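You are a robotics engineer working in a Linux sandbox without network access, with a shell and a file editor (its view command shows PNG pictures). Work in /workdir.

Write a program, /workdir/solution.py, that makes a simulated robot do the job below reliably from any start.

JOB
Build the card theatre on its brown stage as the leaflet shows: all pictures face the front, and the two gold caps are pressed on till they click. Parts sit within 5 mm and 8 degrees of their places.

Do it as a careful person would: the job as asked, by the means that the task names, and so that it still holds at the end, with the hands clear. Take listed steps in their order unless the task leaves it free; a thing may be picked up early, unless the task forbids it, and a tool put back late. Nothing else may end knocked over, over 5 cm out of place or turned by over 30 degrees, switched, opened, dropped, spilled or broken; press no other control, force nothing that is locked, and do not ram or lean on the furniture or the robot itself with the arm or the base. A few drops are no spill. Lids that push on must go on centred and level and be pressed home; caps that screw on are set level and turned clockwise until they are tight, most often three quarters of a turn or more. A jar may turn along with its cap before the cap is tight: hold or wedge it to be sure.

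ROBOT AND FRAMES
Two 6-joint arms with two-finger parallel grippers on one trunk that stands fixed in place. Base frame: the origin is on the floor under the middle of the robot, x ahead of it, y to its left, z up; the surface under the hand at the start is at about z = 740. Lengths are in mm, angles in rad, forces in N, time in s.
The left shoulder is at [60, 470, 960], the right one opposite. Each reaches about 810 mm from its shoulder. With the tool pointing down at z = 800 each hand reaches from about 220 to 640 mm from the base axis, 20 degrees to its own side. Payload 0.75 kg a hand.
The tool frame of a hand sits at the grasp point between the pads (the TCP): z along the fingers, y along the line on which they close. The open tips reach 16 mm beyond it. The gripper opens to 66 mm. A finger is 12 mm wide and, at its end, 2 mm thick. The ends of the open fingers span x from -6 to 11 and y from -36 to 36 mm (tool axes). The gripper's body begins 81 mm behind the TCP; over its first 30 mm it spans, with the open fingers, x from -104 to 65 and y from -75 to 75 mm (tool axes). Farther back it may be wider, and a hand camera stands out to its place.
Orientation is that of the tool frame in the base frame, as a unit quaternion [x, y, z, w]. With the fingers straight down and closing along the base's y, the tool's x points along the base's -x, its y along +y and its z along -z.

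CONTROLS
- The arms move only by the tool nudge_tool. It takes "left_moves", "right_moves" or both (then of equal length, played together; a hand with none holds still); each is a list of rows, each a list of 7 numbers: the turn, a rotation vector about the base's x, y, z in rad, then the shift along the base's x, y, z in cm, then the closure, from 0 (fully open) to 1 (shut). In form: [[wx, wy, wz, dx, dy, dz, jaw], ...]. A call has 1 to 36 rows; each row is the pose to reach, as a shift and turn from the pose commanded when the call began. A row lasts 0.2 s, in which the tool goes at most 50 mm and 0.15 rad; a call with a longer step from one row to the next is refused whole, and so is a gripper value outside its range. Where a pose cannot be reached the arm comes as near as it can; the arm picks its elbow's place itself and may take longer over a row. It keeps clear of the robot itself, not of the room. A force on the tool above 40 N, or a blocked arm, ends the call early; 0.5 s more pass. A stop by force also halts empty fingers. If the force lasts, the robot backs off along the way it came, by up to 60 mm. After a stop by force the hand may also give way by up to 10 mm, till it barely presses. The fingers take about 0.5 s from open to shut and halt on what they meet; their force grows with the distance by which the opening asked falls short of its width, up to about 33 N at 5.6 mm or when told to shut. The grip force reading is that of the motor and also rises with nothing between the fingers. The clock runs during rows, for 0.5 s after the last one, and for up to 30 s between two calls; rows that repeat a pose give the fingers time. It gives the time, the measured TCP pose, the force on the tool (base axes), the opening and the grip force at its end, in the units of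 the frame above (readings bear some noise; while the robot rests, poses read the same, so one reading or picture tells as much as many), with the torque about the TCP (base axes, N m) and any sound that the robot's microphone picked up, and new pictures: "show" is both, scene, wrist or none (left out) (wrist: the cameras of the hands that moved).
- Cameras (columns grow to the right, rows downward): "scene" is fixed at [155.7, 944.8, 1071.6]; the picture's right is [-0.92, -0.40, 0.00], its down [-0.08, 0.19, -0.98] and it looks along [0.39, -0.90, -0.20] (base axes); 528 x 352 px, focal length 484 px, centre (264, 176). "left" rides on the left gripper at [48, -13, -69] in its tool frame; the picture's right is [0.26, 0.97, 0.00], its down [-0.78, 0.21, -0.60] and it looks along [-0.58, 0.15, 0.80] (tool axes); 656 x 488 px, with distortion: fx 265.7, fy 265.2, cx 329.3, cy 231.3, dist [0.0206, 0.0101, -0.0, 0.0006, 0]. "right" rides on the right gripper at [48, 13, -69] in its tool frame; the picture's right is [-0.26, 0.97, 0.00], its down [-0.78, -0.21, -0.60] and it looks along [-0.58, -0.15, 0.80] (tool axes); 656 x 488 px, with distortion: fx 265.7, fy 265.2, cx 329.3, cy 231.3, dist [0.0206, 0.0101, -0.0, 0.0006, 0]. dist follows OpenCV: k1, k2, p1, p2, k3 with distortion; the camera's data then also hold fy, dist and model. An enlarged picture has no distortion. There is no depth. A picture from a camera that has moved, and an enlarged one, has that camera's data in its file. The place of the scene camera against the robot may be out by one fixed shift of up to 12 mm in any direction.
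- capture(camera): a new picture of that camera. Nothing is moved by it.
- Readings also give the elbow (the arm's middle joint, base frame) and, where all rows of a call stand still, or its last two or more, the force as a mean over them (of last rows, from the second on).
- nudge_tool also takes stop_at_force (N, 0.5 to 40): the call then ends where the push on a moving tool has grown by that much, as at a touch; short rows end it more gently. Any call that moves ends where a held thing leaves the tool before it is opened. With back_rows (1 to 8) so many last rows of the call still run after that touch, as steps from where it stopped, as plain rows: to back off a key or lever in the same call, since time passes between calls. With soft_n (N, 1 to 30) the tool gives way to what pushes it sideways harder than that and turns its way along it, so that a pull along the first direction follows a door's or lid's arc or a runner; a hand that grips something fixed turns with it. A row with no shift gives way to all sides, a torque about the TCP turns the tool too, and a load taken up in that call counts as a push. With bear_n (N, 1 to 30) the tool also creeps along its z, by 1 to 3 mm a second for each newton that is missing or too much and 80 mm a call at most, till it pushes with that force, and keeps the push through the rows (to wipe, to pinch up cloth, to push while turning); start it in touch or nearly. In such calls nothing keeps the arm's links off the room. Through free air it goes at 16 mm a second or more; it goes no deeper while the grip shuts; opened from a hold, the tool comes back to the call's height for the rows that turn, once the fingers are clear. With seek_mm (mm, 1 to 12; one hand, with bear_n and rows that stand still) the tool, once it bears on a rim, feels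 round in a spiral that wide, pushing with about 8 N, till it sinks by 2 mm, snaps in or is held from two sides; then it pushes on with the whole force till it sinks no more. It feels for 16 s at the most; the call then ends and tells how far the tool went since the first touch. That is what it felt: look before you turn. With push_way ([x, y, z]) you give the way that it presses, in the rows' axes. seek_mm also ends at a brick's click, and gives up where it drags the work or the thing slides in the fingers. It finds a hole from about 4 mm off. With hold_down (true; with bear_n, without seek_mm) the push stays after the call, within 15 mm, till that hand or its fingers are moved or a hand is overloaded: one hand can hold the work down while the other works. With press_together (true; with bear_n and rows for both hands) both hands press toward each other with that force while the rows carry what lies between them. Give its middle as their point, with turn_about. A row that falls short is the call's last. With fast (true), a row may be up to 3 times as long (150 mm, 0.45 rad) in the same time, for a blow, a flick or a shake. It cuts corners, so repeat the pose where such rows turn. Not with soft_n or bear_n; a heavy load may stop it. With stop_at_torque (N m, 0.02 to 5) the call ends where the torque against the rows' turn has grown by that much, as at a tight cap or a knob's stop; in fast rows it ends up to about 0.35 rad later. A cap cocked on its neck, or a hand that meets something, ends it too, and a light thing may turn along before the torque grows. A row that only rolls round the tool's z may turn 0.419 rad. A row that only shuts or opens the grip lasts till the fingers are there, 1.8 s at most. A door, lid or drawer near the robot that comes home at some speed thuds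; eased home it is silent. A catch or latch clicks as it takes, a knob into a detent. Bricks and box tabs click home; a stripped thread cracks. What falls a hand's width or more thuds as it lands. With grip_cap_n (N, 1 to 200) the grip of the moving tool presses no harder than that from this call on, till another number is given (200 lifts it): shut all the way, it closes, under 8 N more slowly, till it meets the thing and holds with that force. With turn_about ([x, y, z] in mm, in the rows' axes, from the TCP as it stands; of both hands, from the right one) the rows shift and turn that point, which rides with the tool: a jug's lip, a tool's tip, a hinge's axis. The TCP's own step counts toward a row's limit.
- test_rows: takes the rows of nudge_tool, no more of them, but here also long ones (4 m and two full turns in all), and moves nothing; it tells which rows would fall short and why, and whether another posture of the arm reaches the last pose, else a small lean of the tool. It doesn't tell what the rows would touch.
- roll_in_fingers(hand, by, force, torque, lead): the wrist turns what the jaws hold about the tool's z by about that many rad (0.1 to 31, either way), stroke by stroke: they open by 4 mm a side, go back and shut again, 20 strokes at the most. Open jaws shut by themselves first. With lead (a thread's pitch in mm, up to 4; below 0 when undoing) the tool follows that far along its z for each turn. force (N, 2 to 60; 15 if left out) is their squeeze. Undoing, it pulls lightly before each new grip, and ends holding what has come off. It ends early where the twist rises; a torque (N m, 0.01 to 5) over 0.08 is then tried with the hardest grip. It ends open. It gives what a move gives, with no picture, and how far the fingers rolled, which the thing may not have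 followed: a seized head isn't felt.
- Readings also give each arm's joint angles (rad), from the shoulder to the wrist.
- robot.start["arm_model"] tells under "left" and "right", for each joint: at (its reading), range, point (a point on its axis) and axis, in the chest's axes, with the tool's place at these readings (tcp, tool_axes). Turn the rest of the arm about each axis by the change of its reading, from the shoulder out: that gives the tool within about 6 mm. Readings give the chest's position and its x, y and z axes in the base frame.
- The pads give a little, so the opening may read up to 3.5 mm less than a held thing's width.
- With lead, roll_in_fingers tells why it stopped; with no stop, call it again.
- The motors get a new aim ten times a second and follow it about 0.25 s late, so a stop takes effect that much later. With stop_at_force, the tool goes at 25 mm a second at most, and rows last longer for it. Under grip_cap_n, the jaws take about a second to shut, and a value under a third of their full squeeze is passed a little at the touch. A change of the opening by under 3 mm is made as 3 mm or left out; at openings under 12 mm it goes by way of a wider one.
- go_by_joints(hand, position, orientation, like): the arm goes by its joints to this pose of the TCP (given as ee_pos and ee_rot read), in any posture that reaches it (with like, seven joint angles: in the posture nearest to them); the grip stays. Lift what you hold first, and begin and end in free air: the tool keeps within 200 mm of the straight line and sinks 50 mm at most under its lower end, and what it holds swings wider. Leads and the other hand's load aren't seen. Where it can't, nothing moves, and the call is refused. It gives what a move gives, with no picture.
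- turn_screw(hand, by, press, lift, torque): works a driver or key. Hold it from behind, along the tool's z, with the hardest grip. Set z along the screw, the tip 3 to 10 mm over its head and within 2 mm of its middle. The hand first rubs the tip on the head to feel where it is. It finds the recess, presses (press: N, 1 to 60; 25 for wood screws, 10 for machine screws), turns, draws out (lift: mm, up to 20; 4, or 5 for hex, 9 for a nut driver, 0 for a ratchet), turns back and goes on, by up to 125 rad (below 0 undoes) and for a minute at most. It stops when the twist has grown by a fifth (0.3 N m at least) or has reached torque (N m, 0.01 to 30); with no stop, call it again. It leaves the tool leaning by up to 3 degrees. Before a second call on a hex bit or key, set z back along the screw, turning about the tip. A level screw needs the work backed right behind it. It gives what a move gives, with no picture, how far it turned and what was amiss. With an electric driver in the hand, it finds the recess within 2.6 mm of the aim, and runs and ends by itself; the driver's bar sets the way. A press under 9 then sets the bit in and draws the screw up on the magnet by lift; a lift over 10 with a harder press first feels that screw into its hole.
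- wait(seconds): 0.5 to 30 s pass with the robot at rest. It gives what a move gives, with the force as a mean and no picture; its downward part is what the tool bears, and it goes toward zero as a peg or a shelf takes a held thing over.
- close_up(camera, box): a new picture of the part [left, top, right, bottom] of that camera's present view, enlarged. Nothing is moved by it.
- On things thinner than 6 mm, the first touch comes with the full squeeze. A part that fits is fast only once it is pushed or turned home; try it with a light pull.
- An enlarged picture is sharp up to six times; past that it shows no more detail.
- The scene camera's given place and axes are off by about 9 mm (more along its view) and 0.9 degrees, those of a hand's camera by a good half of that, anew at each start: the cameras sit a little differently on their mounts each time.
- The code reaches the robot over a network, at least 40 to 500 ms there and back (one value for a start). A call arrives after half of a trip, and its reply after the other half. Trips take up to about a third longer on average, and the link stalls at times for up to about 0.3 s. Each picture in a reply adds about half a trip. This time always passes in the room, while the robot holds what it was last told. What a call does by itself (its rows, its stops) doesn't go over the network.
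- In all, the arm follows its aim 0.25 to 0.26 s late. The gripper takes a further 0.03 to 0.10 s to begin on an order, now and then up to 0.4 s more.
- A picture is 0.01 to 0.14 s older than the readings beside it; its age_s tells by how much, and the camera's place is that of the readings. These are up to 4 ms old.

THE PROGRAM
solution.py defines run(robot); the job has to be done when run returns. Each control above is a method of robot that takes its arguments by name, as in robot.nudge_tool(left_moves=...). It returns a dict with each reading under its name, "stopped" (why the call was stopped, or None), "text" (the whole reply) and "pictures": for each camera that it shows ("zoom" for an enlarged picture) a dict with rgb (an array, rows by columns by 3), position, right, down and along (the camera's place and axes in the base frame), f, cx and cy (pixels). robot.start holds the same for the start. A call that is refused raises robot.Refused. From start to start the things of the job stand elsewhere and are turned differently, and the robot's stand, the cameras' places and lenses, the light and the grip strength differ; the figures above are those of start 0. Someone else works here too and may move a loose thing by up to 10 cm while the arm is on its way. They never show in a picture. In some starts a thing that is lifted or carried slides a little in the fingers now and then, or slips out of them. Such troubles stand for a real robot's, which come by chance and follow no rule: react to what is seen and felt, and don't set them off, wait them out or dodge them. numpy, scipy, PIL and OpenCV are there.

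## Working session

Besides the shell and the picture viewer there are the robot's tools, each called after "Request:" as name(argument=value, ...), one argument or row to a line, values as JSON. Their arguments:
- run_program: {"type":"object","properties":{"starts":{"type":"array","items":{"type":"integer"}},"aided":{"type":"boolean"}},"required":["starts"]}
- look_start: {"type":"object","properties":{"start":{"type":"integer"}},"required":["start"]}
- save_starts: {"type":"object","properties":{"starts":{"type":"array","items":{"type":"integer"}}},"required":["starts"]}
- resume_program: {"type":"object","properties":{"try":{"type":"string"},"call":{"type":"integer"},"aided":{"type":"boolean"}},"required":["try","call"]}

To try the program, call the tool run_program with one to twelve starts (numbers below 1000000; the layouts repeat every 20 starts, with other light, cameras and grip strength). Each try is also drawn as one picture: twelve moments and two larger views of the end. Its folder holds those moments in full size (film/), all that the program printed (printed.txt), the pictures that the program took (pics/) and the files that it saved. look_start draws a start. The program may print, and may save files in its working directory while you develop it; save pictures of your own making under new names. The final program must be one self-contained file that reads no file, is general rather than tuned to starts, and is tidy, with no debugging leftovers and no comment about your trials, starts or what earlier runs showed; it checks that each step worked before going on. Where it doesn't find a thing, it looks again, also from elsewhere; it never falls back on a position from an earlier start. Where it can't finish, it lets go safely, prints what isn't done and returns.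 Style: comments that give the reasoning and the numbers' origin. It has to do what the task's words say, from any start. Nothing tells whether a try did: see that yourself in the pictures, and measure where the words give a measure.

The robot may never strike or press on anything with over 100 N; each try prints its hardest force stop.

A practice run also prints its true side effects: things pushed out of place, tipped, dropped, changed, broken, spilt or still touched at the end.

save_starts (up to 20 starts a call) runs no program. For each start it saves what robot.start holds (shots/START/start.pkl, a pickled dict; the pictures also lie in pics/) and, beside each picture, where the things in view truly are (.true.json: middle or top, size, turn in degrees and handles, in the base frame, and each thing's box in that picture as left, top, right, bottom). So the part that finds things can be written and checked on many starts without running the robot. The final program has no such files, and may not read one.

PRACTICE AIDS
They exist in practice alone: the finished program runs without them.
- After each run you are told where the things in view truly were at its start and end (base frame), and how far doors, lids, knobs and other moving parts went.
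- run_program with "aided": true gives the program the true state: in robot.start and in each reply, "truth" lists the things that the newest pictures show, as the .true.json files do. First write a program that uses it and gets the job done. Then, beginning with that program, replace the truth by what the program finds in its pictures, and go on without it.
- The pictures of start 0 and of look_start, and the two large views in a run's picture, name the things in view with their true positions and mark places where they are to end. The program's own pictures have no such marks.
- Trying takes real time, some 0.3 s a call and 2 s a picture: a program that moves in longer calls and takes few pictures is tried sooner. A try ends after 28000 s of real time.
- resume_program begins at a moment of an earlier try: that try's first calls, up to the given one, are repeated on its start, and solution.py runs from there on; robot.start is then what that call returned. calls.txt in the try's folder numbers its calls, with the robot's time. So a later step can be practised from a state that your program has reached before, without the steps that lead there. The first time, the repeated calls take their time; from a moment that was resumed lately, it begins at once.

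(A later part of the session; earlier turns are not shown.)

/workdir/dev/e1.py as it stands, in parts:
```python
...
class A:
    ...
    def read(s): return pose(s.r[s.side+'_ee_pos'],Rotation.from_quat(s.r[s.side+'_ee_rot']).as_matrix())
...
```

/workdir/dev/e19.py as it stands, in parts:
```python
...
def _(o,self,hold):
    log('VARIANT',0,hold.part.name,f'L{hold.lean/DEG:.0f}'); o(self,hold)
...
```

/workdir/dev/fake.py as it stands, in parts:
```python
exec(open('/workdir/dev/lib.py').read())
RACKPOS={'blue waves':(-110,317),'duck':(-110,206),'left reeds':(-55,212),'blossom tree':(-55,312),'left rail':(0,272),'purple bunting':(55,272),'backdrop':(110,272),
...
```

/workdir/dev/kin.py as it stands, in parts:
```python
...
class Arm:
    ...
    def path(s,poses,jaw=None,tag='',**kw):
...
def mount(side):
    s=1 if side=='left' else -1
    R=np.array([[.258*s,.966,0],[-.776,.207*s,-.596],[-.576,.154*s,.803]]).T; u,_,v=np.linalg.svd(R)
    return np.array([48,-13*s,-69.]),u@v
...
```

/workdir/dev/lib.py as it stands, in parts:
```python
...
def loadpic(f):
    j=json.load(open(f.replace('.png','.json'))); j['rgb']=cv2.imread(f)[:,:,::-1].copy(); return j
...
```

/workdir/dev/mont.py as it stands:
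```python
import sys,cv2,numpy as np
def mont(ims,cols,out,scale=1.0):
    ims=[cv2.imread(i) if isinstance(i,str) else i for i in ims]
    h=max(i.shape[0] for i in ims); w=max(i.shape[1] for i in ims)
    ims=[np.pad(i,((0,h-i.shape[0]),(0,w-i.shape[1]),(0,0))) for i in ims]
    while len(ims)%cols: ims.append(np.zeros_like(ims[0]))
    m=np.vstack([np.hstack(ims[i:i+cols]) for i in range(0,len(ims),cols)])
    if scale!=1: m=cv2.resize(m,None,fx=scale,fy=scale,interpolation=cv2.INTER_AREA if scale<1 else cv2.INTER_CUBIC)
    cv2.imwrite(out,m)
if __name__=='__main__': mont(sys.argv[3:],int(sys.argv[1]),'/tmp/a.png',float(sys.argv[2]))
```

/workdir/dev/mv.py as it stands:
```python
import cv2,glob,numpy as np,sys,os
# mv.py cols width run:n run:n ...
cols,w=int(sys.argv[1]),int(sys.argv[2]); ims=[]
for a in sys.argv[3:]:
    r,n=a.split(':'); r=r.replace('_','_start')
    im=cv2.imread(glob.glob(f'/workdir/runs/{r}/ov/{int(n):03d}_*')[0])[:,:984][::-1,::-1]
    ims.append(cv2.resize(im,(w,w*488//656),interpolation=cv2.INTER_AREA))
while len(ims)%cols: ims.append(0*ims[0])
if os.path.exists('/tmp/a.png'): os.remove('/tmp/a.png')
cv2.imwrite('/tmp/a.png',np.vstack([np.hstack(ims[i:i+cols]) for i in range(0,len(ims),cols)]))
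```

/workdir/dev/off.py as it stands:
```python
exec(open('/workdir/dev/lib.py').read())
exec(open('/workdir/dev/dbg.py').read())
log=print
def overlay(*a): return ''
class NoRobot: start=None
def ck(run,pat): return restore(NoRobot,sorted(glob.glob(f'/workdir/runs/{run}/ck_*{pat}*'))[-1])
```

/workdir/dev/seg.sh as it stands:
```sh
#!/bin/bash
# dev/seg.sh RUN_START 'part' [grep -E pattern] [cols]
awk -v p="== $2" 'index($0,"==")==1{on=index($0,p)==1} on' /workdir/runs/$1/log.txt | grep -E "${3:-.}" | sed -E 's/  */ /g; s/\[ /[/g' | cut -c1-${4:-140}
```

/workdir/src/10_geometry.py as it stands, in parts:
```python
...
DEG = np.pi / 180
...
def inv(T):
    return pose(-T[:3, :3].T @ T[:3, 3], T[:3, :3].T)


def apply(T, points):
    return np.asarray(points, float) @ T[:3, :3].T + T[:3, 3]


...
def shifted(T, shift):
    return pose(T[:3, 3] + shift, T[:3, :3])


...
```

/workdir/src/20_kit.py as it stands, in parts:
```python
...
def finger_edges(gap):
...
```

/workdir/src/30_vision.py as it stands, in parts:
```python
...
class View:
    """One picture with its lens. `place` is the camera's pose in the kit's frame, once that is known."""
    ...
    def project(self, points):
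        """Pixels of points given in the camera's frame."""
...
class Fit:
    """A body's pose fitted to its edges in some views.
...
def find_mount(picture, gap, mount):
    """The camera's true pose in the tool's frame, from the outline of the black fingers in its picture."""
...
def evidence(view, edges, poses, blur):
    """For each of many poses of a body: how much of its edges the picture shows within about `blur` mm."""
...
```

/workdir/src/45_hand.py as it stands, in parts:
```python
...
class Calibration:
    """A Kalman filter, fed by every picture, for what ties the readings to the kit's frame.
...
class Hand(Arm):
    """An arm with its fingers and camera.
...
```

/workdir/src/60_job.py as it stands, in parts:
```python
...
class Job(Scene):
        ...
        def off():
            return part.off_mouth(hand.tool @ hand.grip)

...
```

```bash
cd /workdir && dev/seg.sh 042_start12 'boat' '==|held|SETB|jaw|>|BUILT|steer|!!' 150 | head -40; echo; dev/seg.sh 042_start4 'boat' '==|held|SETB|jaw|> (rel|open|let|go)|BUILT|!!' 150 | head -20; cat dev/trace.py
```

```text
== boat r t40 (-2,58) a0 Linf > l t48 (7,47) ainf L33 c176 t319 real264
 steer r True 0 [-0.7 0.4 -0.9 0.1 -0.1 -0.2] s424 c181 t333 gap 14.8 F [-5.8, -0.1, 0.7]
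 steer r False 4 [1.3 -0.1 -1.6 -0. 0. -0.1] s425 c186 t340 gap 14.8 F [-6.5, 0.2, 2.0]
 jaw r 0 [0.2 -0.1 -0.1 -0. 0.1 -0.3] c187 t342 gap 1.3 F [-1.1, -1.3, 1.8]
 jaw l 66.0 [0.5 -2. 1.7 -0.5 -0.4 0. ] c192 t360 gap 66.0 F [-1.3, 4.5, 1.0]
 held #41 ev0.75 166 0.95 chg [-0.4 0.2 0.7 0.5 -0.1 0.6] off [-273.2 -21.3 112. -273.2 -21.3 111.8] rot [0.4 0.1 -0. ] c196 t364 gap 1.2 F [-3.5, -4.
 steer l True 0 [0.6 -0.1 0.2 -0. 0.1 -0.1] s462 c197 t370 gap 21.0 F [-7.6, 4.0, -0.4]
 steer l True 0 [0.4 -0.2 0.3 0.1 -0.1 -0.1] s472 c198 t373 gap 21.0 F [-5.8, 6.8, 0.8]
 jaw l 0 [0.5 -1. -0.1 -0.2 -0.3 -0.1] c199 t374 gap 1.5 F [-4.4, 4.1, 0.2]
 jaw r 21.0 [1.2 -0. -0. 0. -0.3 -0.2] c200 t376 gap 21.2 F [-1.0, -2.0, -0.4]
 jaw r 66.0 [0.5 1.7 0.7 -0.1 -0.3 -0.2] c205 t394 gap 66.0 F [-4.9, -6.9, 3.0]
 held #42 ev0.67 156 0.95 chg [-1.2 0.8 -0.4 -0.4 0.5 0.3] off [1.9 3.1 25.2 2.2 3.1 25. ] rot [0.6 -34.5 0.6] c209 t397 gap 1.5 F [-1.3, -0.3, 2.4]
 steer l True 1 [0.3 -0.3 16.5 0.2 -0.3 16.5] [0.3 -0.2 0.5 0. 0. -0.2] s587 c211 t401 gap 1.5 F [-13.9, 8.1, 3.3]
 held #43 ev0.58 100 0.85 chg [-0. -0.1 0.7 0.1 -0.2 -0.1] off [-0.2 -0.8 6.7 -0.3 -0.8 6.8] rot [-0.4 -34.7 -0.2] c215 t404 gap 1.5 F [-0.4, -0.1, 3.
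 steer l True 2 [-1.9 0.6 3.2 -1.9 0.6 3.3] [-0.1 -0.1 0.1 -0.1 -0.2 0.1] s586 c217 t408 gap 1.5 F [15.1, -8.1, -5.8]
 > lower [-0.2 1.1 -2.5] g1.5 [-12 6 5] 
 held #44 ev0.46 56 0.68 chg [3.5 0.3 -2.2 0. 0.7 0.3] off [1.3 5.9 -2.8 1.5 5.9 -3.1] rot [0.6 -35.5 0.3] c221 t412 gap 1.5 F [-11.3, 5.7, 4.6]
 > relax [-25.7 7.4 37.9] g1.5 [-3 1 2] | boat [653, 28, 805] y-90 t36
 > open_t [-25.7 7.9 37.7] g16.5 [-13 7 2] | boat [652, 28, 801] y-90 t46
 jaw l 16.670918083980446 [-0. 0.4 -0.2 0.4 0.1 -0.1] c223 t416 gap 16.5 F [-13.4, 6.8, 2.4]
 !! c224 422.1 None ['left hand out of reach, approached as far as the arm can: row 20 (row 20: joint 6 at its end (1 is at the shoulder); short by 1.
 > let_up [-2.5 8.3 34.8] g16.3 [-2 5 9] | boat [670, 25, 801] y-90 t41
 > go_str [-5.8 2.8 69.2] g16.5 [8 -5 -7] | boat [677, 24, 804] y-90 t29
 BUILT boat #45 ev0.35 62 0.43 [0. -1.3 3. 0. 0.1 -0. ] c227
 jaw r 66.0 [0.1 0.1 -0.4 0. 0. 0. ] c230 t437 gap 66.0 F [-5.0, -3.2, 3.1]
 BUILT boat #46 ev0.23 62 0.38 [0. -0.7 2.3 0.2 1.2 0.1] c234
 jaw r 66.0 [-0.3 0.8 0.9 0. -0.1 0.1] c237 t446 gap 66.0 F [2.4, 2.2, -4.2]
 BUILT boat #47 ev0.20 57 0.35 [0. 1.6 0.3 0.1 5.7 -0. ] c241
SETBACK the boat isn't in its place c241 check < build < persist < go < run < <module> < _run_code < _run_module_as_main
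 jaw l 16.5 [-0. -0.1 0.2 -0. -0. 0.1] c244 t455 gap 16.5 F [0.3, 0.3, -0.9]
 jaw r 66.0 [0.1 -0. 0.1 0. -0. 0. ] c248 t460 gap 66.0 F [0.0, 1.2, 0.3]
SETBACK the boat isn't to be seen c291 fetch < build < persist < go < run < <module> < _run_code < _run_module_as_main
 jaw l 16.5 [0.1 0. 0. -0. -0. 0. ] c294 t534 gap 16.5 F [0.5, 0.3, -0.8]
 jaw r 66.0 [0. 0. 0.1 0. -0. 0. ] c298 t540 gap 66.0 F [1.8, 0.5, -1.0]
SETBACK the boat isn't to be seen c341 fetch < build < persist < go < run < <module> < _run_code < _run_module_as_main
 jaw l 16.5 [0.1 0. 0.2 -0. -0. 0. ] c344 t612 gap 16.5 F [-1.4, 0.3, -1.3]
 jaw r 66.0 [-0. -0. 0.1 0. -0. 0. ] c348 t617 gap 66.0 F [1.9, 0.8, 0.6]
SETBACK the boat isn't to be seen c391 fetch < build < persist < go < run < <module> < _run_code < _run_module_as_main
 jaw l 16.5 [0.1 0.2 0.2 0.1 -0.1 -0. ] c394 t688 gap 16.5 F [-0.1, 0.8, -1.5]
 jaw r 66.0 [0.2 0.1 0.1 0. -0. 0. ] c398 t693 gap 66.0 F [0.8, 0.1, -0.1]

== boat r t40 (-2,58) a0 Linf > l t48 (8,44) ainf L29 c222 t347 real284
 jaw r 0 [0.1 -0.1 0.1 -0.1 -0.2 0.2] c231 t364 gap 1.1 F [7.4, -0.1, -0.2]
 jaw l 66.0 [0.2 -1.5 0. -0.2 0.1 -0. ] c236 t381 gap 65.9 F [-2.5, 7.2, -0.3]
 held #44 ev0.82 149 0.84 chg [2.3 -0.2 -0. -1.4 -0.1 -0.4] off [-270. -30.8 109.5 -269.6 -30.8 109.4] rot [0.1 1.1 0.9] c240 t384 gap 1.1 F [-4.2, -4
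 jaw l 0 [-0.2 -0.6 0.4 0. -0. -0.3] c246 t397 gap 1.4 F [-8.5, 6.4, 0.5]
 jaw r 21.0 [-0.5 0.4 0.3 0.2 0.2 -0.1] c247 t398 gap 21.2 F [-2.6, -2.4, 1.0]
 jaw r 66.0 [1. 1.7 0.6 0.1 -0.2 0.2] c252 t415 gap 65.9 F [-6.3, -8.2, 1.3]
 held #45 ev0.75 152 0.94 chg [0.7 -0.7 -1.6 -0.2 -0.2 0.2] off [-0.3 3.6 22.3 -0.3 3.6 22.3] rot [0.1 -29.2 0.1] c256 t418 gap 1.4 F [-0.8, -0.7, 1.9
 held #46 ev0.70 115 0.91 chg [-0.4 0. -0.1 0.2 -0.2 -0.2] off [1. -1.3 9.3 0.9 -1.3 9.4] rot [-0.2 -30.1 -0.1] c262 t424 gap 1.4 F [-10.2, 5.3, 4.7]
 held #47 ev0.52 76 0.87 chg [0.5 0.2 -0. 0.5 -0.1 0.1] off [-0.4 -0.2 -2.1 -0.6 -0.2 -2. ] rot [-0.3 -30.2 -0.4] c268 t431 gap 1.4 F [-11.5, 5.2, 4.4
 > relax [-22.7 4.4 38.9] g1.4 [-14 7 3] | boat [654, 27, 808] y-90 t31
 > open_t [-21.4 4.5 39.2] g15.5 [-4 1 2] | boat [652, 27, 803] y-90 t35
 jaw l 15.590038450592838 [1.2 0.1 0.3 -0.1 -0.2 0.2] c270 t434 gap 15.5 F [-3.6, 1.4, 2.2]
 > let_up [1.6 5.2 39.9] g15.5 [2 -1 2] | boat [673, 28, 798] y-90 t0
 > go_str [0.4 3.8 73.8] g15.5 [9 -6 -7] | boat [672, 28, 798] y-90 t0
 BUILT boat #48 ev0.70 136 0.94 [-0. -0.2 -0.7 -0.1 0.6 0.1] c274
_J=[None,None]
def truth_line(job,hold):
    r=job.robot._r.capture(camera=hold.hand.other.side); out=''
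    T=job.calibration.kit_pose()@hold.part.goal
    for t in r.get('truth') or []:
        n=t.get('name','')
        if 'stage' in n or (hold.part.name.replace('left ','').replace('right ','') in n and abs(t['centre'][1]-T[1,3])<40): out+=f" | {n[:5]} {t['centre']} y{t['yaw']} t{t['tilt']}"
    return out.replace('.0','')
@hook(Job,'slide_in')
def _(o,self,hold):
    _J[:]=self,hold
    try: o(self,hold)
    finally: _J[0]=None
TRUTH=[False]
@hook(Arm,'send')
def _(o,self,*a,**k):
    r=o(self,*a,**k)
    if _J[0]:
        job,hold=_J
        who=[f.name for f in traceback.extract_stack()[::-1] if f.name not in ('_','<lambda>','follow','move','send')][0]
        if who!='steer': log('       >',who[:6],hold.part.off_mouth(self.tool@self.grip).mean(0) if self.load else apply(self.tool,PINCH)-hold.part.above_goal(0)[:3,3],f'g{self.gap}',np.round(self.reply[self.side+'_wrist_force']).astype(int),truth_line(job,hold) if TRUTH[0] and not self.load and hold.wedged and who!='creep' else '')
    return r
```

```bash
cd /workdir && python3 dev/mv.py 2 760 042_12:43 042_12:44 042_0:48 042_0:49; python3 - <<'E'
import pickle
s=pickle.load(open('/workdir/shots/0/start.pkl','rb'))
print(s['arm_model']['left']['range'])
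E
```

```text
[[-3.05433, 3.05433], [-1.81514, 1.22173], [0.0, 0.0], [0.03491, 3.10669], [-3.05433, 3.05433], [-1.8326, 2.19911], [-3.05433, 3.05433]]
```

View /tmp/a.png

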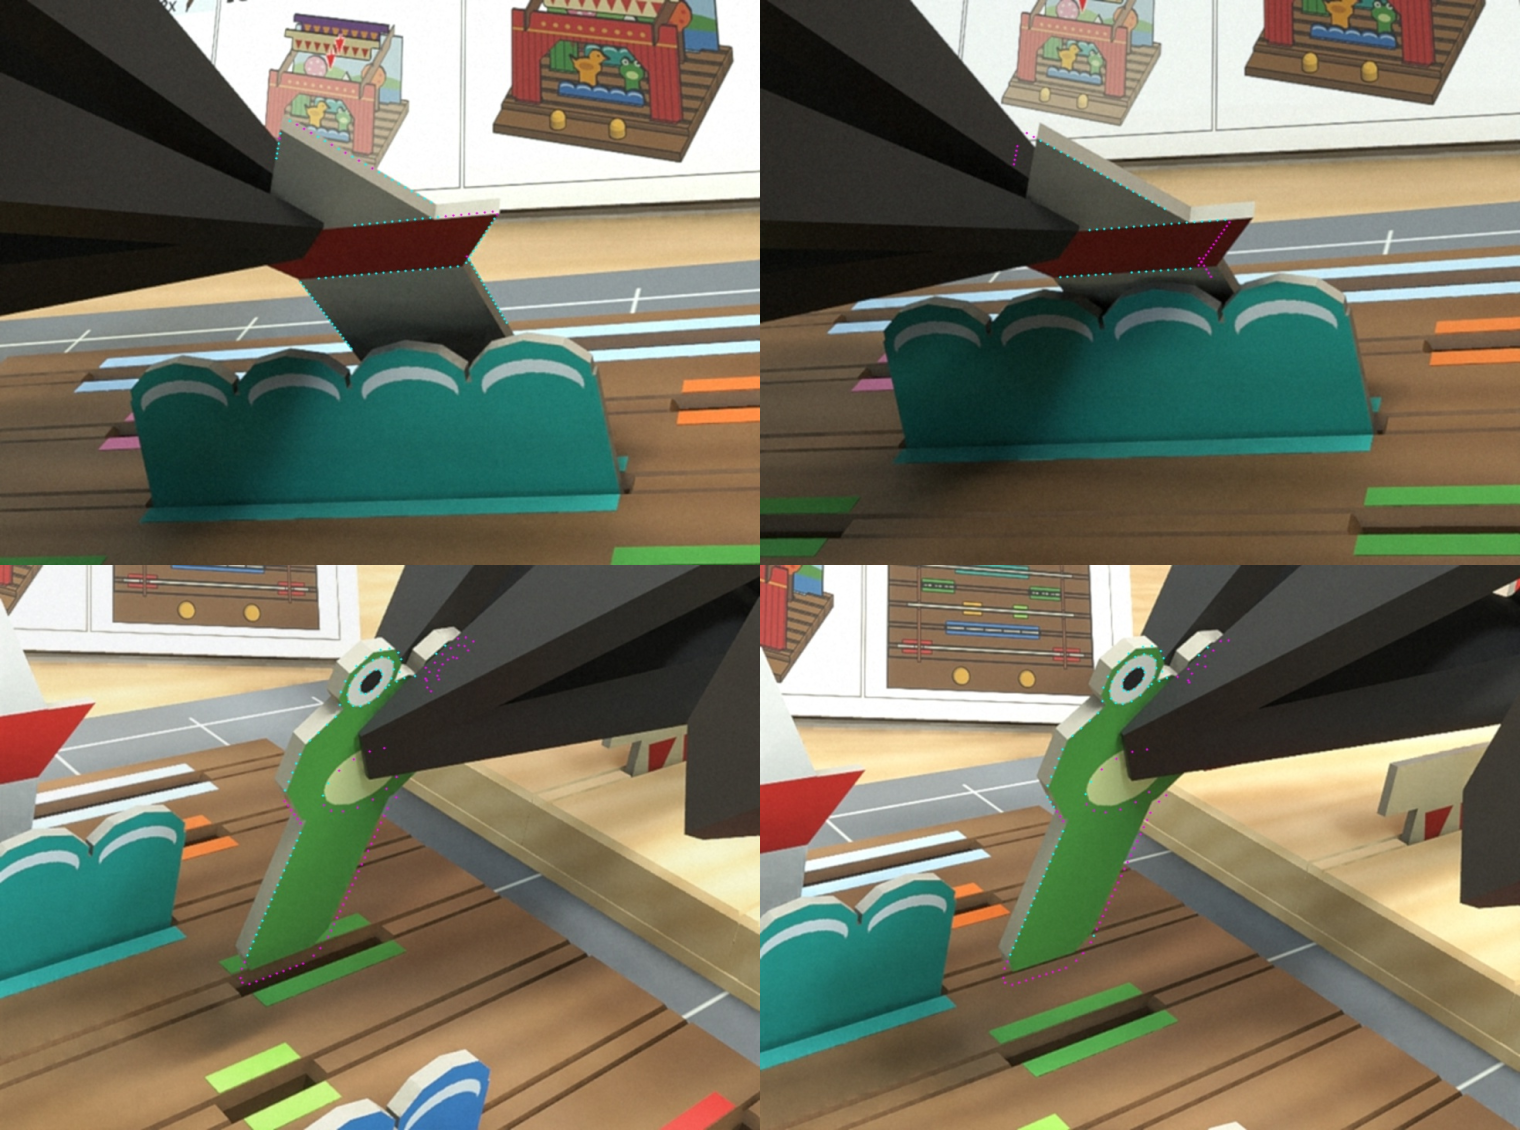

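```bash
cd /workdir && dev/seg.sh 042_start0 'frog' 'held|loc|BUILT' 150 | tail -14; grep -E "loc r|==|stage" runs/042_start0/log.txt | sed -E 's/  */ /g; s/\[ /[/g' | head -52 | cut -c1-90
```

```text
 loc l OK f999 n1 299 0.91 [-0. -0.1 0. 0. 0. -0. ] 
 loc r OK f266 n1 526 0.78 [-0. -0. 0. -0.1 -0. 0. ] 
 held #54 ev0.45 109 0.77 chg [-0. -0.4 -0.6 0.9 2.1 -1.4] off [3. 0.7 6.3 3. 0.7 6.5] rot [-0.8 -12.9 0. ] c277 t419 gap 1.2 F [11.2, 7.3, -4.4]
 loc l OK f1022 n1 282 0.94 [-0.2 -0. 0.2 -0. -0. -0. ] 
 loc r OK f266 n1 503 0.78 [-0.1 -0.2 -0.1 -0. -0. 0. ] 
 held #55 ev0.54 99 0.73 chg [0.2 0.3 0.3 -0.4 -1.1 1. ] off [2.6 4. 2. 2.6 4. 1.6] rot [1.8 -11.2 -0.4] c289 t432 gap 1.2 F [-3.9, -2.9, 7.0]
 loc l OK f999 n1 298 0.92 [0.1 -0. -0. 0. 0. 0. ] 
 loc r OK f266 n1 539 0.81 [-0.1 -0. -0.2 -0. 0. -0. ] 
 held #56 ev0.52 111 0.80 chg [0.1 -0.2 -0.1 0.2 0.7 -0.6] off [2.3 1.8 5.2 2.3 1.8 5. ] rot [0.7 -11.4 -0.2] c293 t436 gap 1.2 F [15.4, 9.8, -5.4]
 loc l OK f1011 n1 278 0.96 [-0.2 0.1 -0. -0.1 -0. 0. ] 
 loc r OK f266 n1 469 0.75 [0.1 0.4 0.1 0. -0. -0. ] 
 held #57 ev0.44 110 0.89 chg [-0.7 -0.2 -0.4 -0. 0.7 -0.1] off [-2.5 2.4 -2.2 -2.4 2.4 -2. ] rot [-0.5 -12.5 0.5] c299 t443 gap 1.2 F [-14.1, -8.0, 4
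 loc l OK f1066 n1 264 0.94 [0.3 -0.2 -0.3 0.1 0. 0. ] 
 BUILT frog #58 ev0.68 145 0.96 [-0.3 0.5 -0.2 -0.3 0. -0.3] c305
 loc r OK f266 n1 575 0.83 [31.8 2.6 6.6 -2.6 -1.9 2.4] 
 loc r OK f266 n1 753 0.77 [-0.8 4.4 -1.3 0.1 -0.6 0.3] 
== right cap l t16 (0,5) a0 L0 c33 t39 real54
 stage [(136, 0.99), (345, 0.97)] [0.56, 0.29, 0.02]
== left cap l t0 (0,5) a0 L0 c59 t74 real80
 stage [(151, 0.86), (333, 0.99)] [1.21, -0.01, 0.14]
== blue waves l t32 (1,22) a0 L0 c85 t110 real109
 loc r OK f266 n1 644 0.78 [-2.4 -2.1 -1.7 -0.3 -0. 0.3] 
 stage [(165, 0.73), (460, 0.77)] [1.19, 0.09, 0.07]
 loc r OK f858 n1 382 0.91 [0.4 0.8 -0.3 -0. -0. -0.2] 
 loc r OK f862 n1 276 0.87 [-0. 0.1 -0.1 -0. -0. 0.1] 
 loc r OK f854 n1 458 0.96 [0.1 -0.1 -0.1 0. -0. 0. ] 
 loc r OK f866 n1 517 0.96 [0.2 -0.3 -0.1 0. 0.1 -0. ] 
== teal waves l t56 (29,28) a0 L0 c120 t169 real155
 loc r OK f266 n1 795 0.87 [0.1 -0.4 1.3 -0.1 -0.1 -0.1] 
 stage [(188, 0.8), (616, 0.9)] [0.86, -0.41, 0.15]
 loc r OK f1040 n1 229 0.93 [-0. -0.1 -0.5 0.1 -0.1 0.1] 
 loc r OK f1017 n1 152 0.90 [0.1 -0.1 0.1 0. -0. -0. ] 
 loc r OK f989 n1 279 0.84 [0. -0.1 0.4 0. 0. 0. ] 
 loc r OK f1067 n1 284 0.84 [0. -0. -0.1 0. 0. 0. ] 
== boat r t32 (-7,42) a0 Linf > l t56 (9,43) ainf L8 c154 t225 real200
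 loc r OK f266 n13 351 0.63 [-1.6 -0. -1.9 -0. -0. 0. ] #38
 stage [(199, 0.67), (479, 0.86)] [2.01, -0.9, 0.32]
 loc r OK f266 n1 784 0.76 [1.4 -1. 0.2 0. 0.1 0.2] 
 stage [(252, 0.71), (617, 0.92)] [1.34, 0.08, 0.2]
 loc r OK f940 n1 360 0.78 [-0.6 0.9 0.3 -0.1 0.1 -0.2] 
 loc r OK f961 n1 350 0.86 [-0.1 -0.2 0.1 0. 0.1 -0. ] 
 loc r OK f961 n1 345 0.92 [-0. 0.3 0.2 -0. -0. 0. ] 
 loc r OK f999 n1 351 0.90 [0.2 -0. -0.1 0. 0. -0. ] 
== frog r t56 (-2,39) a0 L13 c203 t316 real276
 loc r OK f266 n13 322 0.70 [-0.3 -0.4 -1.4 -0.1 0. 0. ] #46
 stage [(133, 0.5), (570, 0.82)] [1.4, -0.51, 0.34]
 stage [(133, 0.49), (577, 0.82)] [1.46, -0.67, 0.42]
 loc r OK f266 n1 529 0.78 [1.3 -0.8 0.3 -0.1 0.1 0.2] 
 loc r OK f266 n1 507 0.78 [-0.1 0.1 -0. -0. 0. -0. ] 
 loc r OK f266 n1 530 0.80 [0.2 -0. 0.3 -0. -0. -0. ] 
 loc r OK f266 n1 521 0.78 [-0.1 0. -0.2 0.1 0.1 -0. ] 
 loc r OK f266 n1 526 0.78 [-0. -0. 0. -0.1 -0. 0. ] 
 loc r OK f266 n1 503 0.78 [-0.1 -0.2 -0.1 -0. -0. 0. ] 
 loc r OK f266 n1 539 0.81 [-0.1 -0. -0.2 -0. 0. -0. ] 
 loc r OK f266 n1 469 0.75 [0.1 0.4 0.1 0. -0. -0. ] 
== duck l t32 (2,33) a0 L0 c305 t453 real398
 loc r OK f266 n1 763 0.80 [0.3 -0.2 0.2 -0. 0.1 0.1] 
 stage [(241, 0.72), (513, 0.84)] [0.95, -0.41, 0.12]
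 loc r OK f1011 n1 261 0.85 [-0.3 0.2 -0.4 0. -0.1 -0.1] 
 loc r OK f1035 n1 223 0.90 [-0.2 -0.3 0.1 0. 0.1 -0. ] 
 loc r OK f1061 n1 209 0.97 [-0.2 0.1 -0.1 -0. -0. 0.1] 
 loc r OK f1067 n1 287 0.94 [0.1 -0. 0. 0. 0. -0. ] 
== left reeds l t24 (-7,47) a0 L0 c339 t507 real440
 loc r OK f266 n1 501 0.78 [-0.2 -0. 0.3 -0. 0. -0.1] 
 stage [(163, 0.73), (351, 0.82)] [1.1, -0.53, 0.08]
 loc r OK f841 n13 161 0.70 [0.8 0.1 -0.9 -0. -0.2 -0. ] #65
```

```bash
cd /workdir && cat dev/lib.py | head -40; ls runs/042_start0/pics | grep png | sed -n '55,90p' | tr '\n' ' '; ls runs/042_start0/ck_*; grep -n "capture" runs/042_start0/calls.txt | sed -n '28,45p' | cut -c1-100
```

```text
import glob,json,pickle,os,sys,time
sys.path.insert(0,'/workdir/dev')
for _f in sorted(glob.glob('/workdir/src/*.py')): exec(compile(open(_f).read(),_f,'exec'))
from mont import mont
np.set_printoptions(precision=2,suppress=True,linewidth=200)
LAY=[(550,85),(450,-115),(600,-65),(600,35),(600,35),(500,-115),(500,-15),(450,-65),(500,-15),(400,-65),(500,85),(550,-65),(600,35),(500,-15),(500,85),(550,35),(550,-15),(450,35),(450,35),(400,-115)]
def loadpic(f):
    j=json.load(open(f.replace('.png','.json'))); j['rgb']=cv2.imread(f)[:,:,::-1].copy(); return j
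def campose(p):
    u,_,v=np.linalg.svd(np.array([p['right'],p['down'],p['along']]).T); return pose(p['position'],u@v)
def kitpose(s): return pose((*LAY[s%20],756))
def drawfit(fit,view,sc=2,im=None):
    if im is None: im=cv2.resize(view.rgb[:,:,::-1].astype(np.uint8),None,fx=sc,fy=sc,interpolation=cv2.INTER_CUBIC)
    for s,cam in fit.searches:
        if s.view is not view: continue
        at=view.project(apply(inv(cam)@fit.pose,s.edges.point))
        for p,h in zip(at,s.hit): cv2.circle(im,tuple((((p+.5)*sc-.5)*16).astype(int)),18,(0,170,0) if h else (255,0,255),-1,cv2.LINE_AA,4)
    return im
def zooms_after(f):
    d=os.path.dirname(f); n=int(os.path.basename(f)[:3]); out=[]
    while os.path.exists(f'{d}/{n+1:03d}_zoom.png'): n+=1; out.append(f'{d}/{n:03d}_zoom.png')
    return out
def darkmask(v):
    m=(cv2.GaussianBlur(v.rgb,(0,0),2).max(2)<75)&(np.ptp(cv2.GaussianBlur(v.rgb,(0,0),2),axis=2)<22)
    m=cv2.morphologyEx(m.astype(np.uint8),cv2.MORPH_OPEN,np.ones((9,9),np.uint8)); v.blind=cv2.dilate(m,np.ones((15,15),np.uint8))
def fitviews(views,kit,reaches=(4,2,1)):
    for _ in range(2):
        eye=inv(kit)[:3,3]; E=KIT_EDGES.pick(~behind_blocks(eye,KIT_EDGES.point))
        fit=Fit([(v,np.eye(4),E) for v in views],kit,np.diag([1e-3]*3+[10.]*3),reaches); kit=fit.pose
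    for v in views: v.place=inv(kit)
    return fit
def rectify(views,T,u0,u1,v0,v1,sc=8,grid=True,x=-1):
    """card frame: y left, z up; image columns run along -y (u = -y)"""
    U,V=np.meshgrid(np.arange(u0,u1,1/sc),np.arange(v1,v0,-1/sc)); pts=apply(T,np.stack([x+0*U,-U,V],-1)); im=np.zeros(U.shape+(3,),np.float32)
    for v in views:
        px=v.pixels(pts); m=((px>0)&(px<v.size-1)).all(-1); im[m]=v.sample(px)[m]
    im=im[:,:,::-1].astype(np.uint8).copy()
    if grid:
        for u in range(int(np.ceil(u0/5))*5,int(u1),5):
            for w in range(int(np.ceil(v0/5))*5,int(v1),5):
1091_right.png 1092_zoom.png 1102_left.png 1104_zoom.png 1120_right.png 1122_zoom.png 1126_zoom.png 1127_left.png 1135_zoom.png 1136_left.png 1141_zoom.png 1144_left.png 1145_zoom.png 1158_right.png 1160_zoom.png 1164_zoom.png 1165_left.png 1170_zoom.png 1171_left.png 1176_zoom.png 1179_right.png 1180_zoom.png 1192_left.png 1194_zoom.png 1199_zoom.png 1200_right.png 1206_zoom.png 1207_right.png 1212_zoom.png 1219_right.png 123_right.png 126_zoom.png 130_zoom.png 131_left.png 138_zoom.png 139_left.png runs/042_start0/ck_0030_right_cap.pkl
runs/042_start0/ck_0056_left_cap.pkl
runs/042_start0/ck_0085_blue_waves.pkl
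runs/042_start0/ck_0120_teal_waves.pkl
runs/042_start0/ck_0154_boat.pkl
runs/042_start0/ck_0203_frog.pkl
runs/042_start0/ck_0305_duck.pkl
runs/042_start0/ck_0339_left_reeds.pkl
runs/042_start0/ck_0373_right_reeds.pkl
runs/042_start0/ck_0587_autumn_tree.pkl
runs/042_start0/ck_0622_blossom_tree.pkl
runs/042_start0/ck_0662_backdrop.pkl
runs/042_start0/ck_0699_arch.pkl
runs/042_start0/ck_0741_right_rail.pkl
runs/042_start0/ck_1004_left_rail.pkl
runs/042_start0/ck_1056_purple_bunting.pkl
runs/042_start0/ck_1090_cream_bunting.pkl
runs/042_start0/ck_1126_roof.pkl
210:210 323.4 s capture
222:222 349.7 s capture
237:237 371.7 s capture
244:244 378.5 s capture
261:261 398.0 s capture
265:265 401.5 s capture
277:277 415.6 s capture
281:281 419.2 s capture
293:293 433.1 s capture
297:297 437.1 s capture
303:303 443.5 s capture
305:305 445.2 s capture
307:307 446.6 s capture
309:309 449.3 s capture
311:311 451.7 s capture
316:316 458.6 s capture
327:327 485.8 s capture
334:334 492.2 s capture
```

```bash
cd /workdir && cat > dev/m1.py <<'E'
exec(open('/workdir/dev/off.py').read())
job=ck('042_start0','frog'); ims=[]
for h,f,gap in ((job.hands[1],'244_right',1.2),(job.hands[1],'210_right',65.5)):
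    p=loadpic(f'/workdir/runs/042_start0/pics/{f}.png'); v=View(p)
    sc=4; im=cv2.resize(v.rgb[:,:,::-1].astype(np.uint8),None,fx=sc,fy=sc,interpolation=cv2.INTER_CUBIC)
    im=(255*(im/255)**.6).astype(np.uint8)
    E=finger_edges(gap)
    for q in v.project(apply(inv(h.mount),E.point)): cv2.circle(im,tuple((((q+.5)*sc-.5)*16).astype(int)),24,(255,255,0),-1,cv2.LINE_AA,4)
    m,share=find_mount(p,gap,h.mount); print(h.mount[:3,3],m[:3,3],share)
    ims.append(cv2.resize(im[700:1900,500:2100] if gap<5 else im,(800,600),interpolation=cv2.INTER_AREA))
cv2.imwrite('/tmp/a.png',np.hstack(ims))
for r in sorted(glob.glob('/workdir/runs/042_start*')):
    j=ck(os.path.basename(r),'right_cap'); print(r[-8:],[h.mount[:3,3] for h in j.hands])
E
python3 dev/m1.py
```

```text
Traceback (most recent call last):
  File "/workdir/dev/m1.py", line 4, in <module>
    p=loadpic(f'/workdir/runs/042_start0/pics/{f}.png'); v=View(p)
  File "<string>", line 8, in loadpic
FileNotFoundError: [Errno 2] No such file or directory: '/workdir/runs/042_start0/pics/244_right.json'
```

View /tmp/a.png

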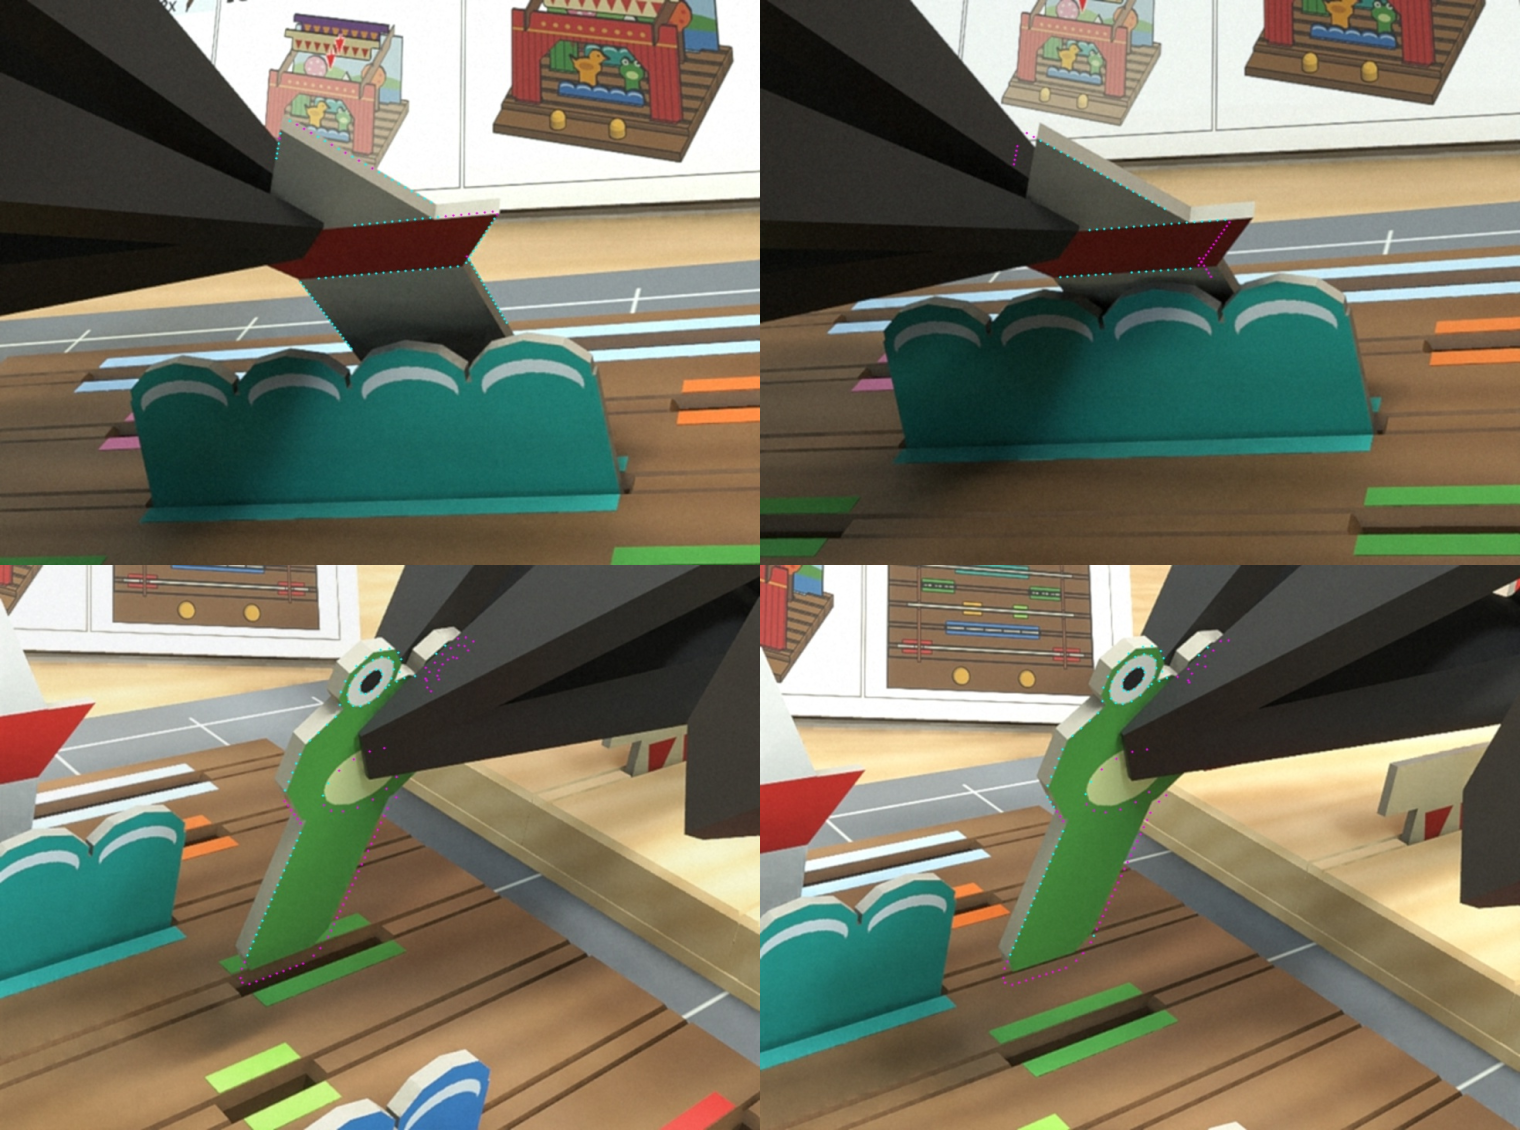

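```bash
cd /workdir && ls runs/042_start0/pics | grep -E "^2[0-9][0-9]_" | tr '\n' ' '; ls runs/042_start0/pics | wc -l
```

```text
201_left.json 201_left.png 203_zoom.json 203_zoom.png 216_right.json 216_right.png 218_zoom.json 218_zoom.png 223_zoom.json 223_zoom.png 224_left.json 224_left.png 231_zoom.json 231_zoom.png 232_left.json 232_left.png 234_right.json 234_right.png 236_right.json 236_right.png 238_right.json 238_right.png 240_right.json 240_right.png 242_zoom.json 242_zoom.png 246_right.json 246_right.png 247_zoom.json 247_zoom.png 259_left.json 259_left.png 261_zoom.json 261_zoom.png 275_left.json 275_left.png 277_zoom.json 277_zoom.png 281_zoom.json 281_zoom.png 282_right.json 282_right.png 299_zoom.json 299_zoom.png 562
```

```bash
cd /workdir && sed -i "s/'244_right'/'282_right'/; s/'210_right'/'246_right'/" dev/m1.py && python3 dev/m1.py
```

```text
[ 47.1  18.1 -58.7] [ 45.6  18.6 -59.6] 0.4206896551724138
[ 47.1  18.1 -58.7] [ 47.9  21.4 -63.7] 0.9675324675324676
2_start0 [array([ 49.3,  -8.1, -71.7]), array([ 47.1,  18.1, -58.7])]
_start11 [array([ 50.4, -16.1, -71.6]), array([ 50.4,  11.7, -67.5])]
_start12 [array([ 37.3, -15.5, -60.4]), array([ 39.7,  11.8, -59.9])]
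_start16 [array([ 46.5, -16.1, -73.3]), array([ 43.8,   7.5, -71. ])]
2_start2 [array([ 52.1,  -9.3, -79.1]), array([ 44.5,  11.8, -73.4])]
_start22 [array([ 51.2, -17.3, -80.9]), array([ 44.5,   5.5, -65.3])]
2_start3 [array([ 50. , -12.1, -66.8]), array([ 51.5,  11.9, -73.5])]
2_start4 [array([ 49.3, -10.7, -63.4]), array([ 45.4,  13.4, -64.6])]
```

View /tmp/a.png

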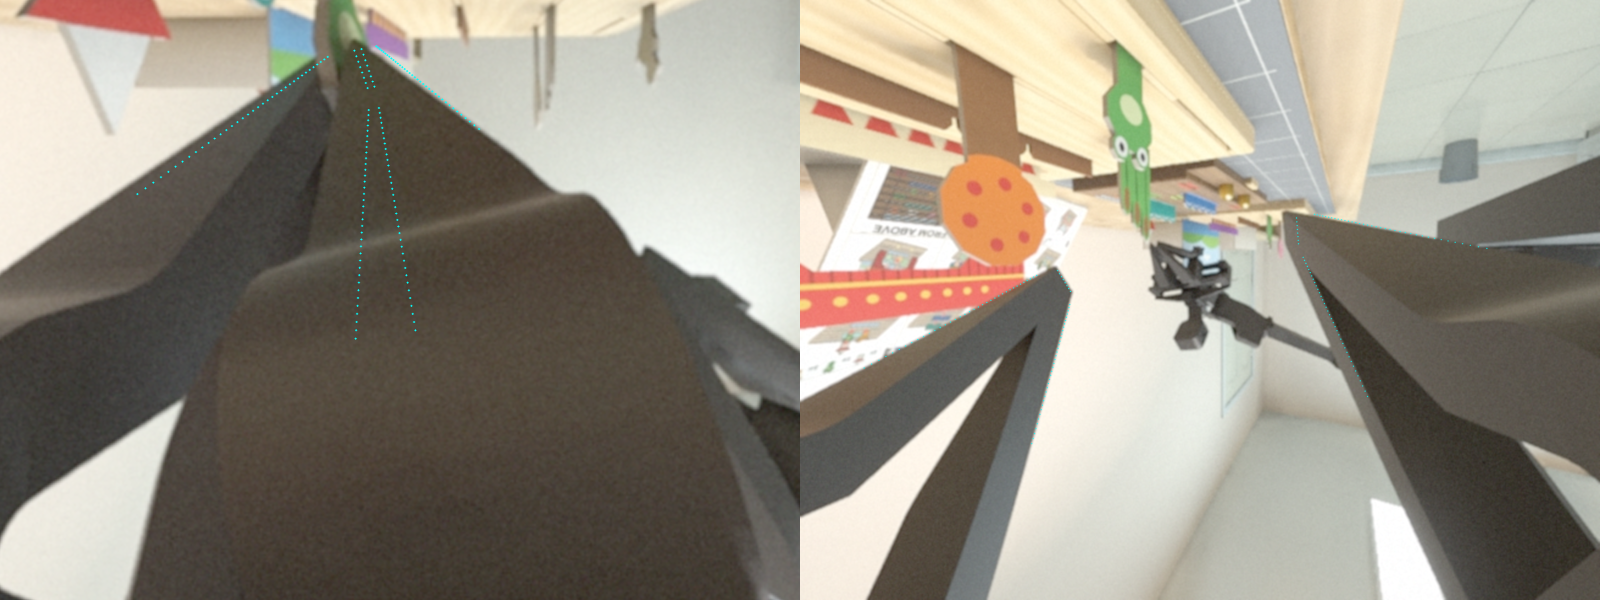

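Request:
save_starts(
  starts=[1000,1001,1002,1003,1004,1005,1006,1007,1008,1009,1010,1011,1012,1013,1014,1015,1016,1017,1018,1019],
)

```text
shots/1000: start.pkl, pics/000_scene.true.json, pics/000_right.true.json, pics/000_left.true.json
shots/1001: start.pkl, pics/000_scene.true.json, pics/000_right.true.json, pics/000_left.true.json
shots/1002: start.pkl, pics/000_scene.true.json, pics/000_right.true.json, pics/000_left.true.json
shots/1003: start.pkl, pics/000_scene.true.json, pics/000_right.true.json, pics/000_left.true.json
shots/1004: start.pkl, pics/000_scene.true.json, pics/000_right.true.json, pics/000_left.true.json
shots/1005: start.pkl, pics/000_scene.true.json, pics/000_right.true.json, pics/000_left.true.json
shots/1006: start.pkl, pics/000_scene.true.json, pics/000_right.true.json, pics/000_left.true.json
shots/1007: start.pkl, pics/000_scene.true.json, pics/000_right.true.json, pics/000_left.true.json
shots/1008: start.pkl, pics/000_scene.true.json, pics/000_right.true.json, pics/000_left.true.json
shots/1009: start.pkl, pics/000_scene.true.json, pics/000_right.true.json, pics/000_left.true.json
shots/1010: start.pkl, pics/000_scene.true.json, pics/000_right.true.json, pics/000_left.true.json
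shots/1011: start.pkl, pics/000_scene.true.json, pics/000_right.true.json, pics/000_left.true.json
shots/1012: start.pkl, pics/000_scene.true.json, pics/000_right.true.json, pics/000_left.true.json
shots/1013: start.pkl, pics/000_scene.true.json, pics/000_right.true.json, pics/000_left.true.json
shots/1014: start.pkl, pics/000_scene.true.json, pics/000_right.true.json, pics/000_left.true.json
shots/1015: start.pkl, pics/000_scene.true.json, pics/000_right.true.json, pics/000_left.true.json
shots/1016: start.pkl, pics/000_scene.true.json, pics/000_right.true.json, pics/000_left.true.json
shots/1017: start.pkl, pics/000_scene.true.json, pics/000_right.true.json, pics/000_left.true.json
shots/1018: start.pkl, pics/000_scene.true.json, pics/000_right.true.json, pics/000_left.true.json
shots/1019: start.pkl, pics/000_scene.true.json, pics/000_right.true.json, pics/000_left.true.json
```

Request:
save_starts(
  starts=[1020,1021,1022,1023,1024,1025,1026,1027,1028,1029,1030,1031,1032,1033,1034,1035,1036,1037,1038,1039],
)

```text
shots/1020: start.pkl, pics/000_scene.true.json, pics/000_right.true.json, pics/000_left.true.json
shots/1021: start.pkl, pics/000_scene.true.json, pics/000_right.true.json, pics/000_left.true.json
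shots/1022: start.pkl, pics/000_scene.true.json, pics/000_right.true.json, pics/000_left.true.json
shots/1023: start.pkl, pics/000_scene.true.json, pics/000_right.true.json, pics/000_left.true.json
shots/1024: start.pkl, pics/000_scene.true.json, pics/000_right.true.json, pics/000_left.true.json
shots/1025: start.pkl, pics/000_scene.true.json, pics/000_right.true.json, pics/000_left.true.json
shots/1026: start.pkl, pics/000_scene.true.json, pics/000_right.true.json, pics/000_left.true.json
shots/1027: start.pkl, pics/000_scene.true.json, pics/000_right.true.json, pics/000_left.true.json
shots/1028: start.pkl, pics/000_scene.true.json, pics/000_right.true.json, pics/000_left.true.json
shots/1029: start.pkl, pics/000_scene.true.json, pics/000_right.true.json, pics/000_left.true.json
shots/1030: start.pkl, pics/000_scene.true.json, pics/000_right.true.json, pics/000_left.true.json
shots/1031: start.pkl, pics/000_scene.true.json, pics/000_right.true.json, pics/000_left.true.json
shots/1032: start.pkl, pics/000_scene.true.json, pics/000_right.true.json, pics/000_left.true.json
shots/1033: start.pkl, pics/000_scene.true.json, pics/000_right.true.json, pics/000_left.true.json
shots/1034: start.pkl, pics/000_scene.true.json, pics/000_right.true.json, pics/000_left.true.json
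shots/1035: start.pkl, pics/000_scene.true.json, pics/000_right.true.json, pics/000_left.true.json
shots/1036: start.pkl, pics/000_scene.true.json, pics/000_right.true.json, pics/000_left.true.json
shots/1037: start.pkl, pics/000_scene.true.json, pics/000_right.true.json, pics/000_left.true.json
shots/1038: start.pkl, pics/000_scene.true.json, pics/000_right.true.json, pics/000_left.true.json
shots/1039: start.pkl, pics/000_scene.true.json, pics/000_right.true.json, pics/000_left.true.json
```

```bash
cd /workdir && cat > dev/m2.py <<'E'
exec(open('/workdir/dev/lib.py').read())
def find_mount2(picture, gap, mount):
    view, edges = View(picture), finger_edges(gap)
    light = view.rgb.max(2, keepdims=True)
    view.rgb = np.repeat(200 * np.clip(light / np.percentile(light, 75), 0.35, 0.6), 3, axis=2).astype(np.float32)
    firmness = np.diag(1 / np.array([6, 6, 6, 0.5 * DEG, 0.5 * DEG, 0.5 * DEG]) ** 2)
    poses = np.array([shifted(inv(mount), shift) for shift in np.mgrid[-18:19:1.5, -18:19:1.5, -18:19:3].reshape(3, -1).T])
    start = poses[evidence(view, edges, poses, 1.2).argmax()]
    rough = Fit([(view, np.eye(4), edges)], inv(mount), firmness, (8, 4), start)
    fit = Fit([(View(picture), np.eye(4), edges)], inv(mount), firmness, (3, 2), rough.pose)
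    return inv(fit.pose), fit.share
s0=pickle.load(open('/workdir/shots/0/start.pkl','rb'))
class R: start=s0
nom={s:Hand(R,s,Calibration()).mount for s in ('left','right')}
files=sorted(glob.glob('/workdir/shots/*/pics/000_[lr]*t.png'))
for r in sorted(glob.glob('/workdir/runs/042_start*')+glob.glob('/workdir/runs/026_start*')):
    files+=sorted(glob.glob(r+'/pics/00[1-9]_[lr]*t.png'))[:2]
A=[];t=0
for f in files:
    p=loadpic(f); side='left' if 'left' in f else 'right'
    a,sa=find_mount(p,65.8,nom[side]); t0=time.time(); b,sb=find_mount2(p,65.8,nom[side]); t+=time.time()-t0
    d=np.linalg.norm(a[:3,3]-b[:3,3]); A.append((sa,sb,d,*(b[:3,3]-nom[side][:3,3])))
    if d>1 or sb<.85: print(f[9:],f'{sa:.2f} {sb:.2f}',a[:3,3]-nom[side][:3,3],b[:3,3]-nom[side][:3,3])
A=np.array(A); print(len(A),np.percentile(A[:,:3],[5,25,50,95],axis=0),A[:,3:].std(0),np.abs(A[:,3:]).max(0),t/len(A))
E
python3 dev/m2.py
```

```text
shots/0/pics/000_right.png 0.86 0.99 [-1.71  4.23 10.51] [-0.84  8.47  5.57]
shots/1016/pics/000_left.png 0.48 0.98 [-3.45  5.82 11.34] [-1.65  3.26 -1.93]
shots/1020/pics/000_right.png 0.87 0.98 [0.08 1.56 1.05] [ 1.38  6.08 -4.71]
shots/1027/pics/000_right.png 0.92 1.00 [ 5.57  2.24 -1.26] [ 6.72  6.38 -6.95]
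134 [[0.94 0.95 0.  ]
 [0.97 0.97 0.  ]
 [0.99 0.99 0.  ]
 [1.   1.   0.01]] [4.35 3.12 5.9 ] [12.01  9.21 13.61] 0.3055211305618286
```

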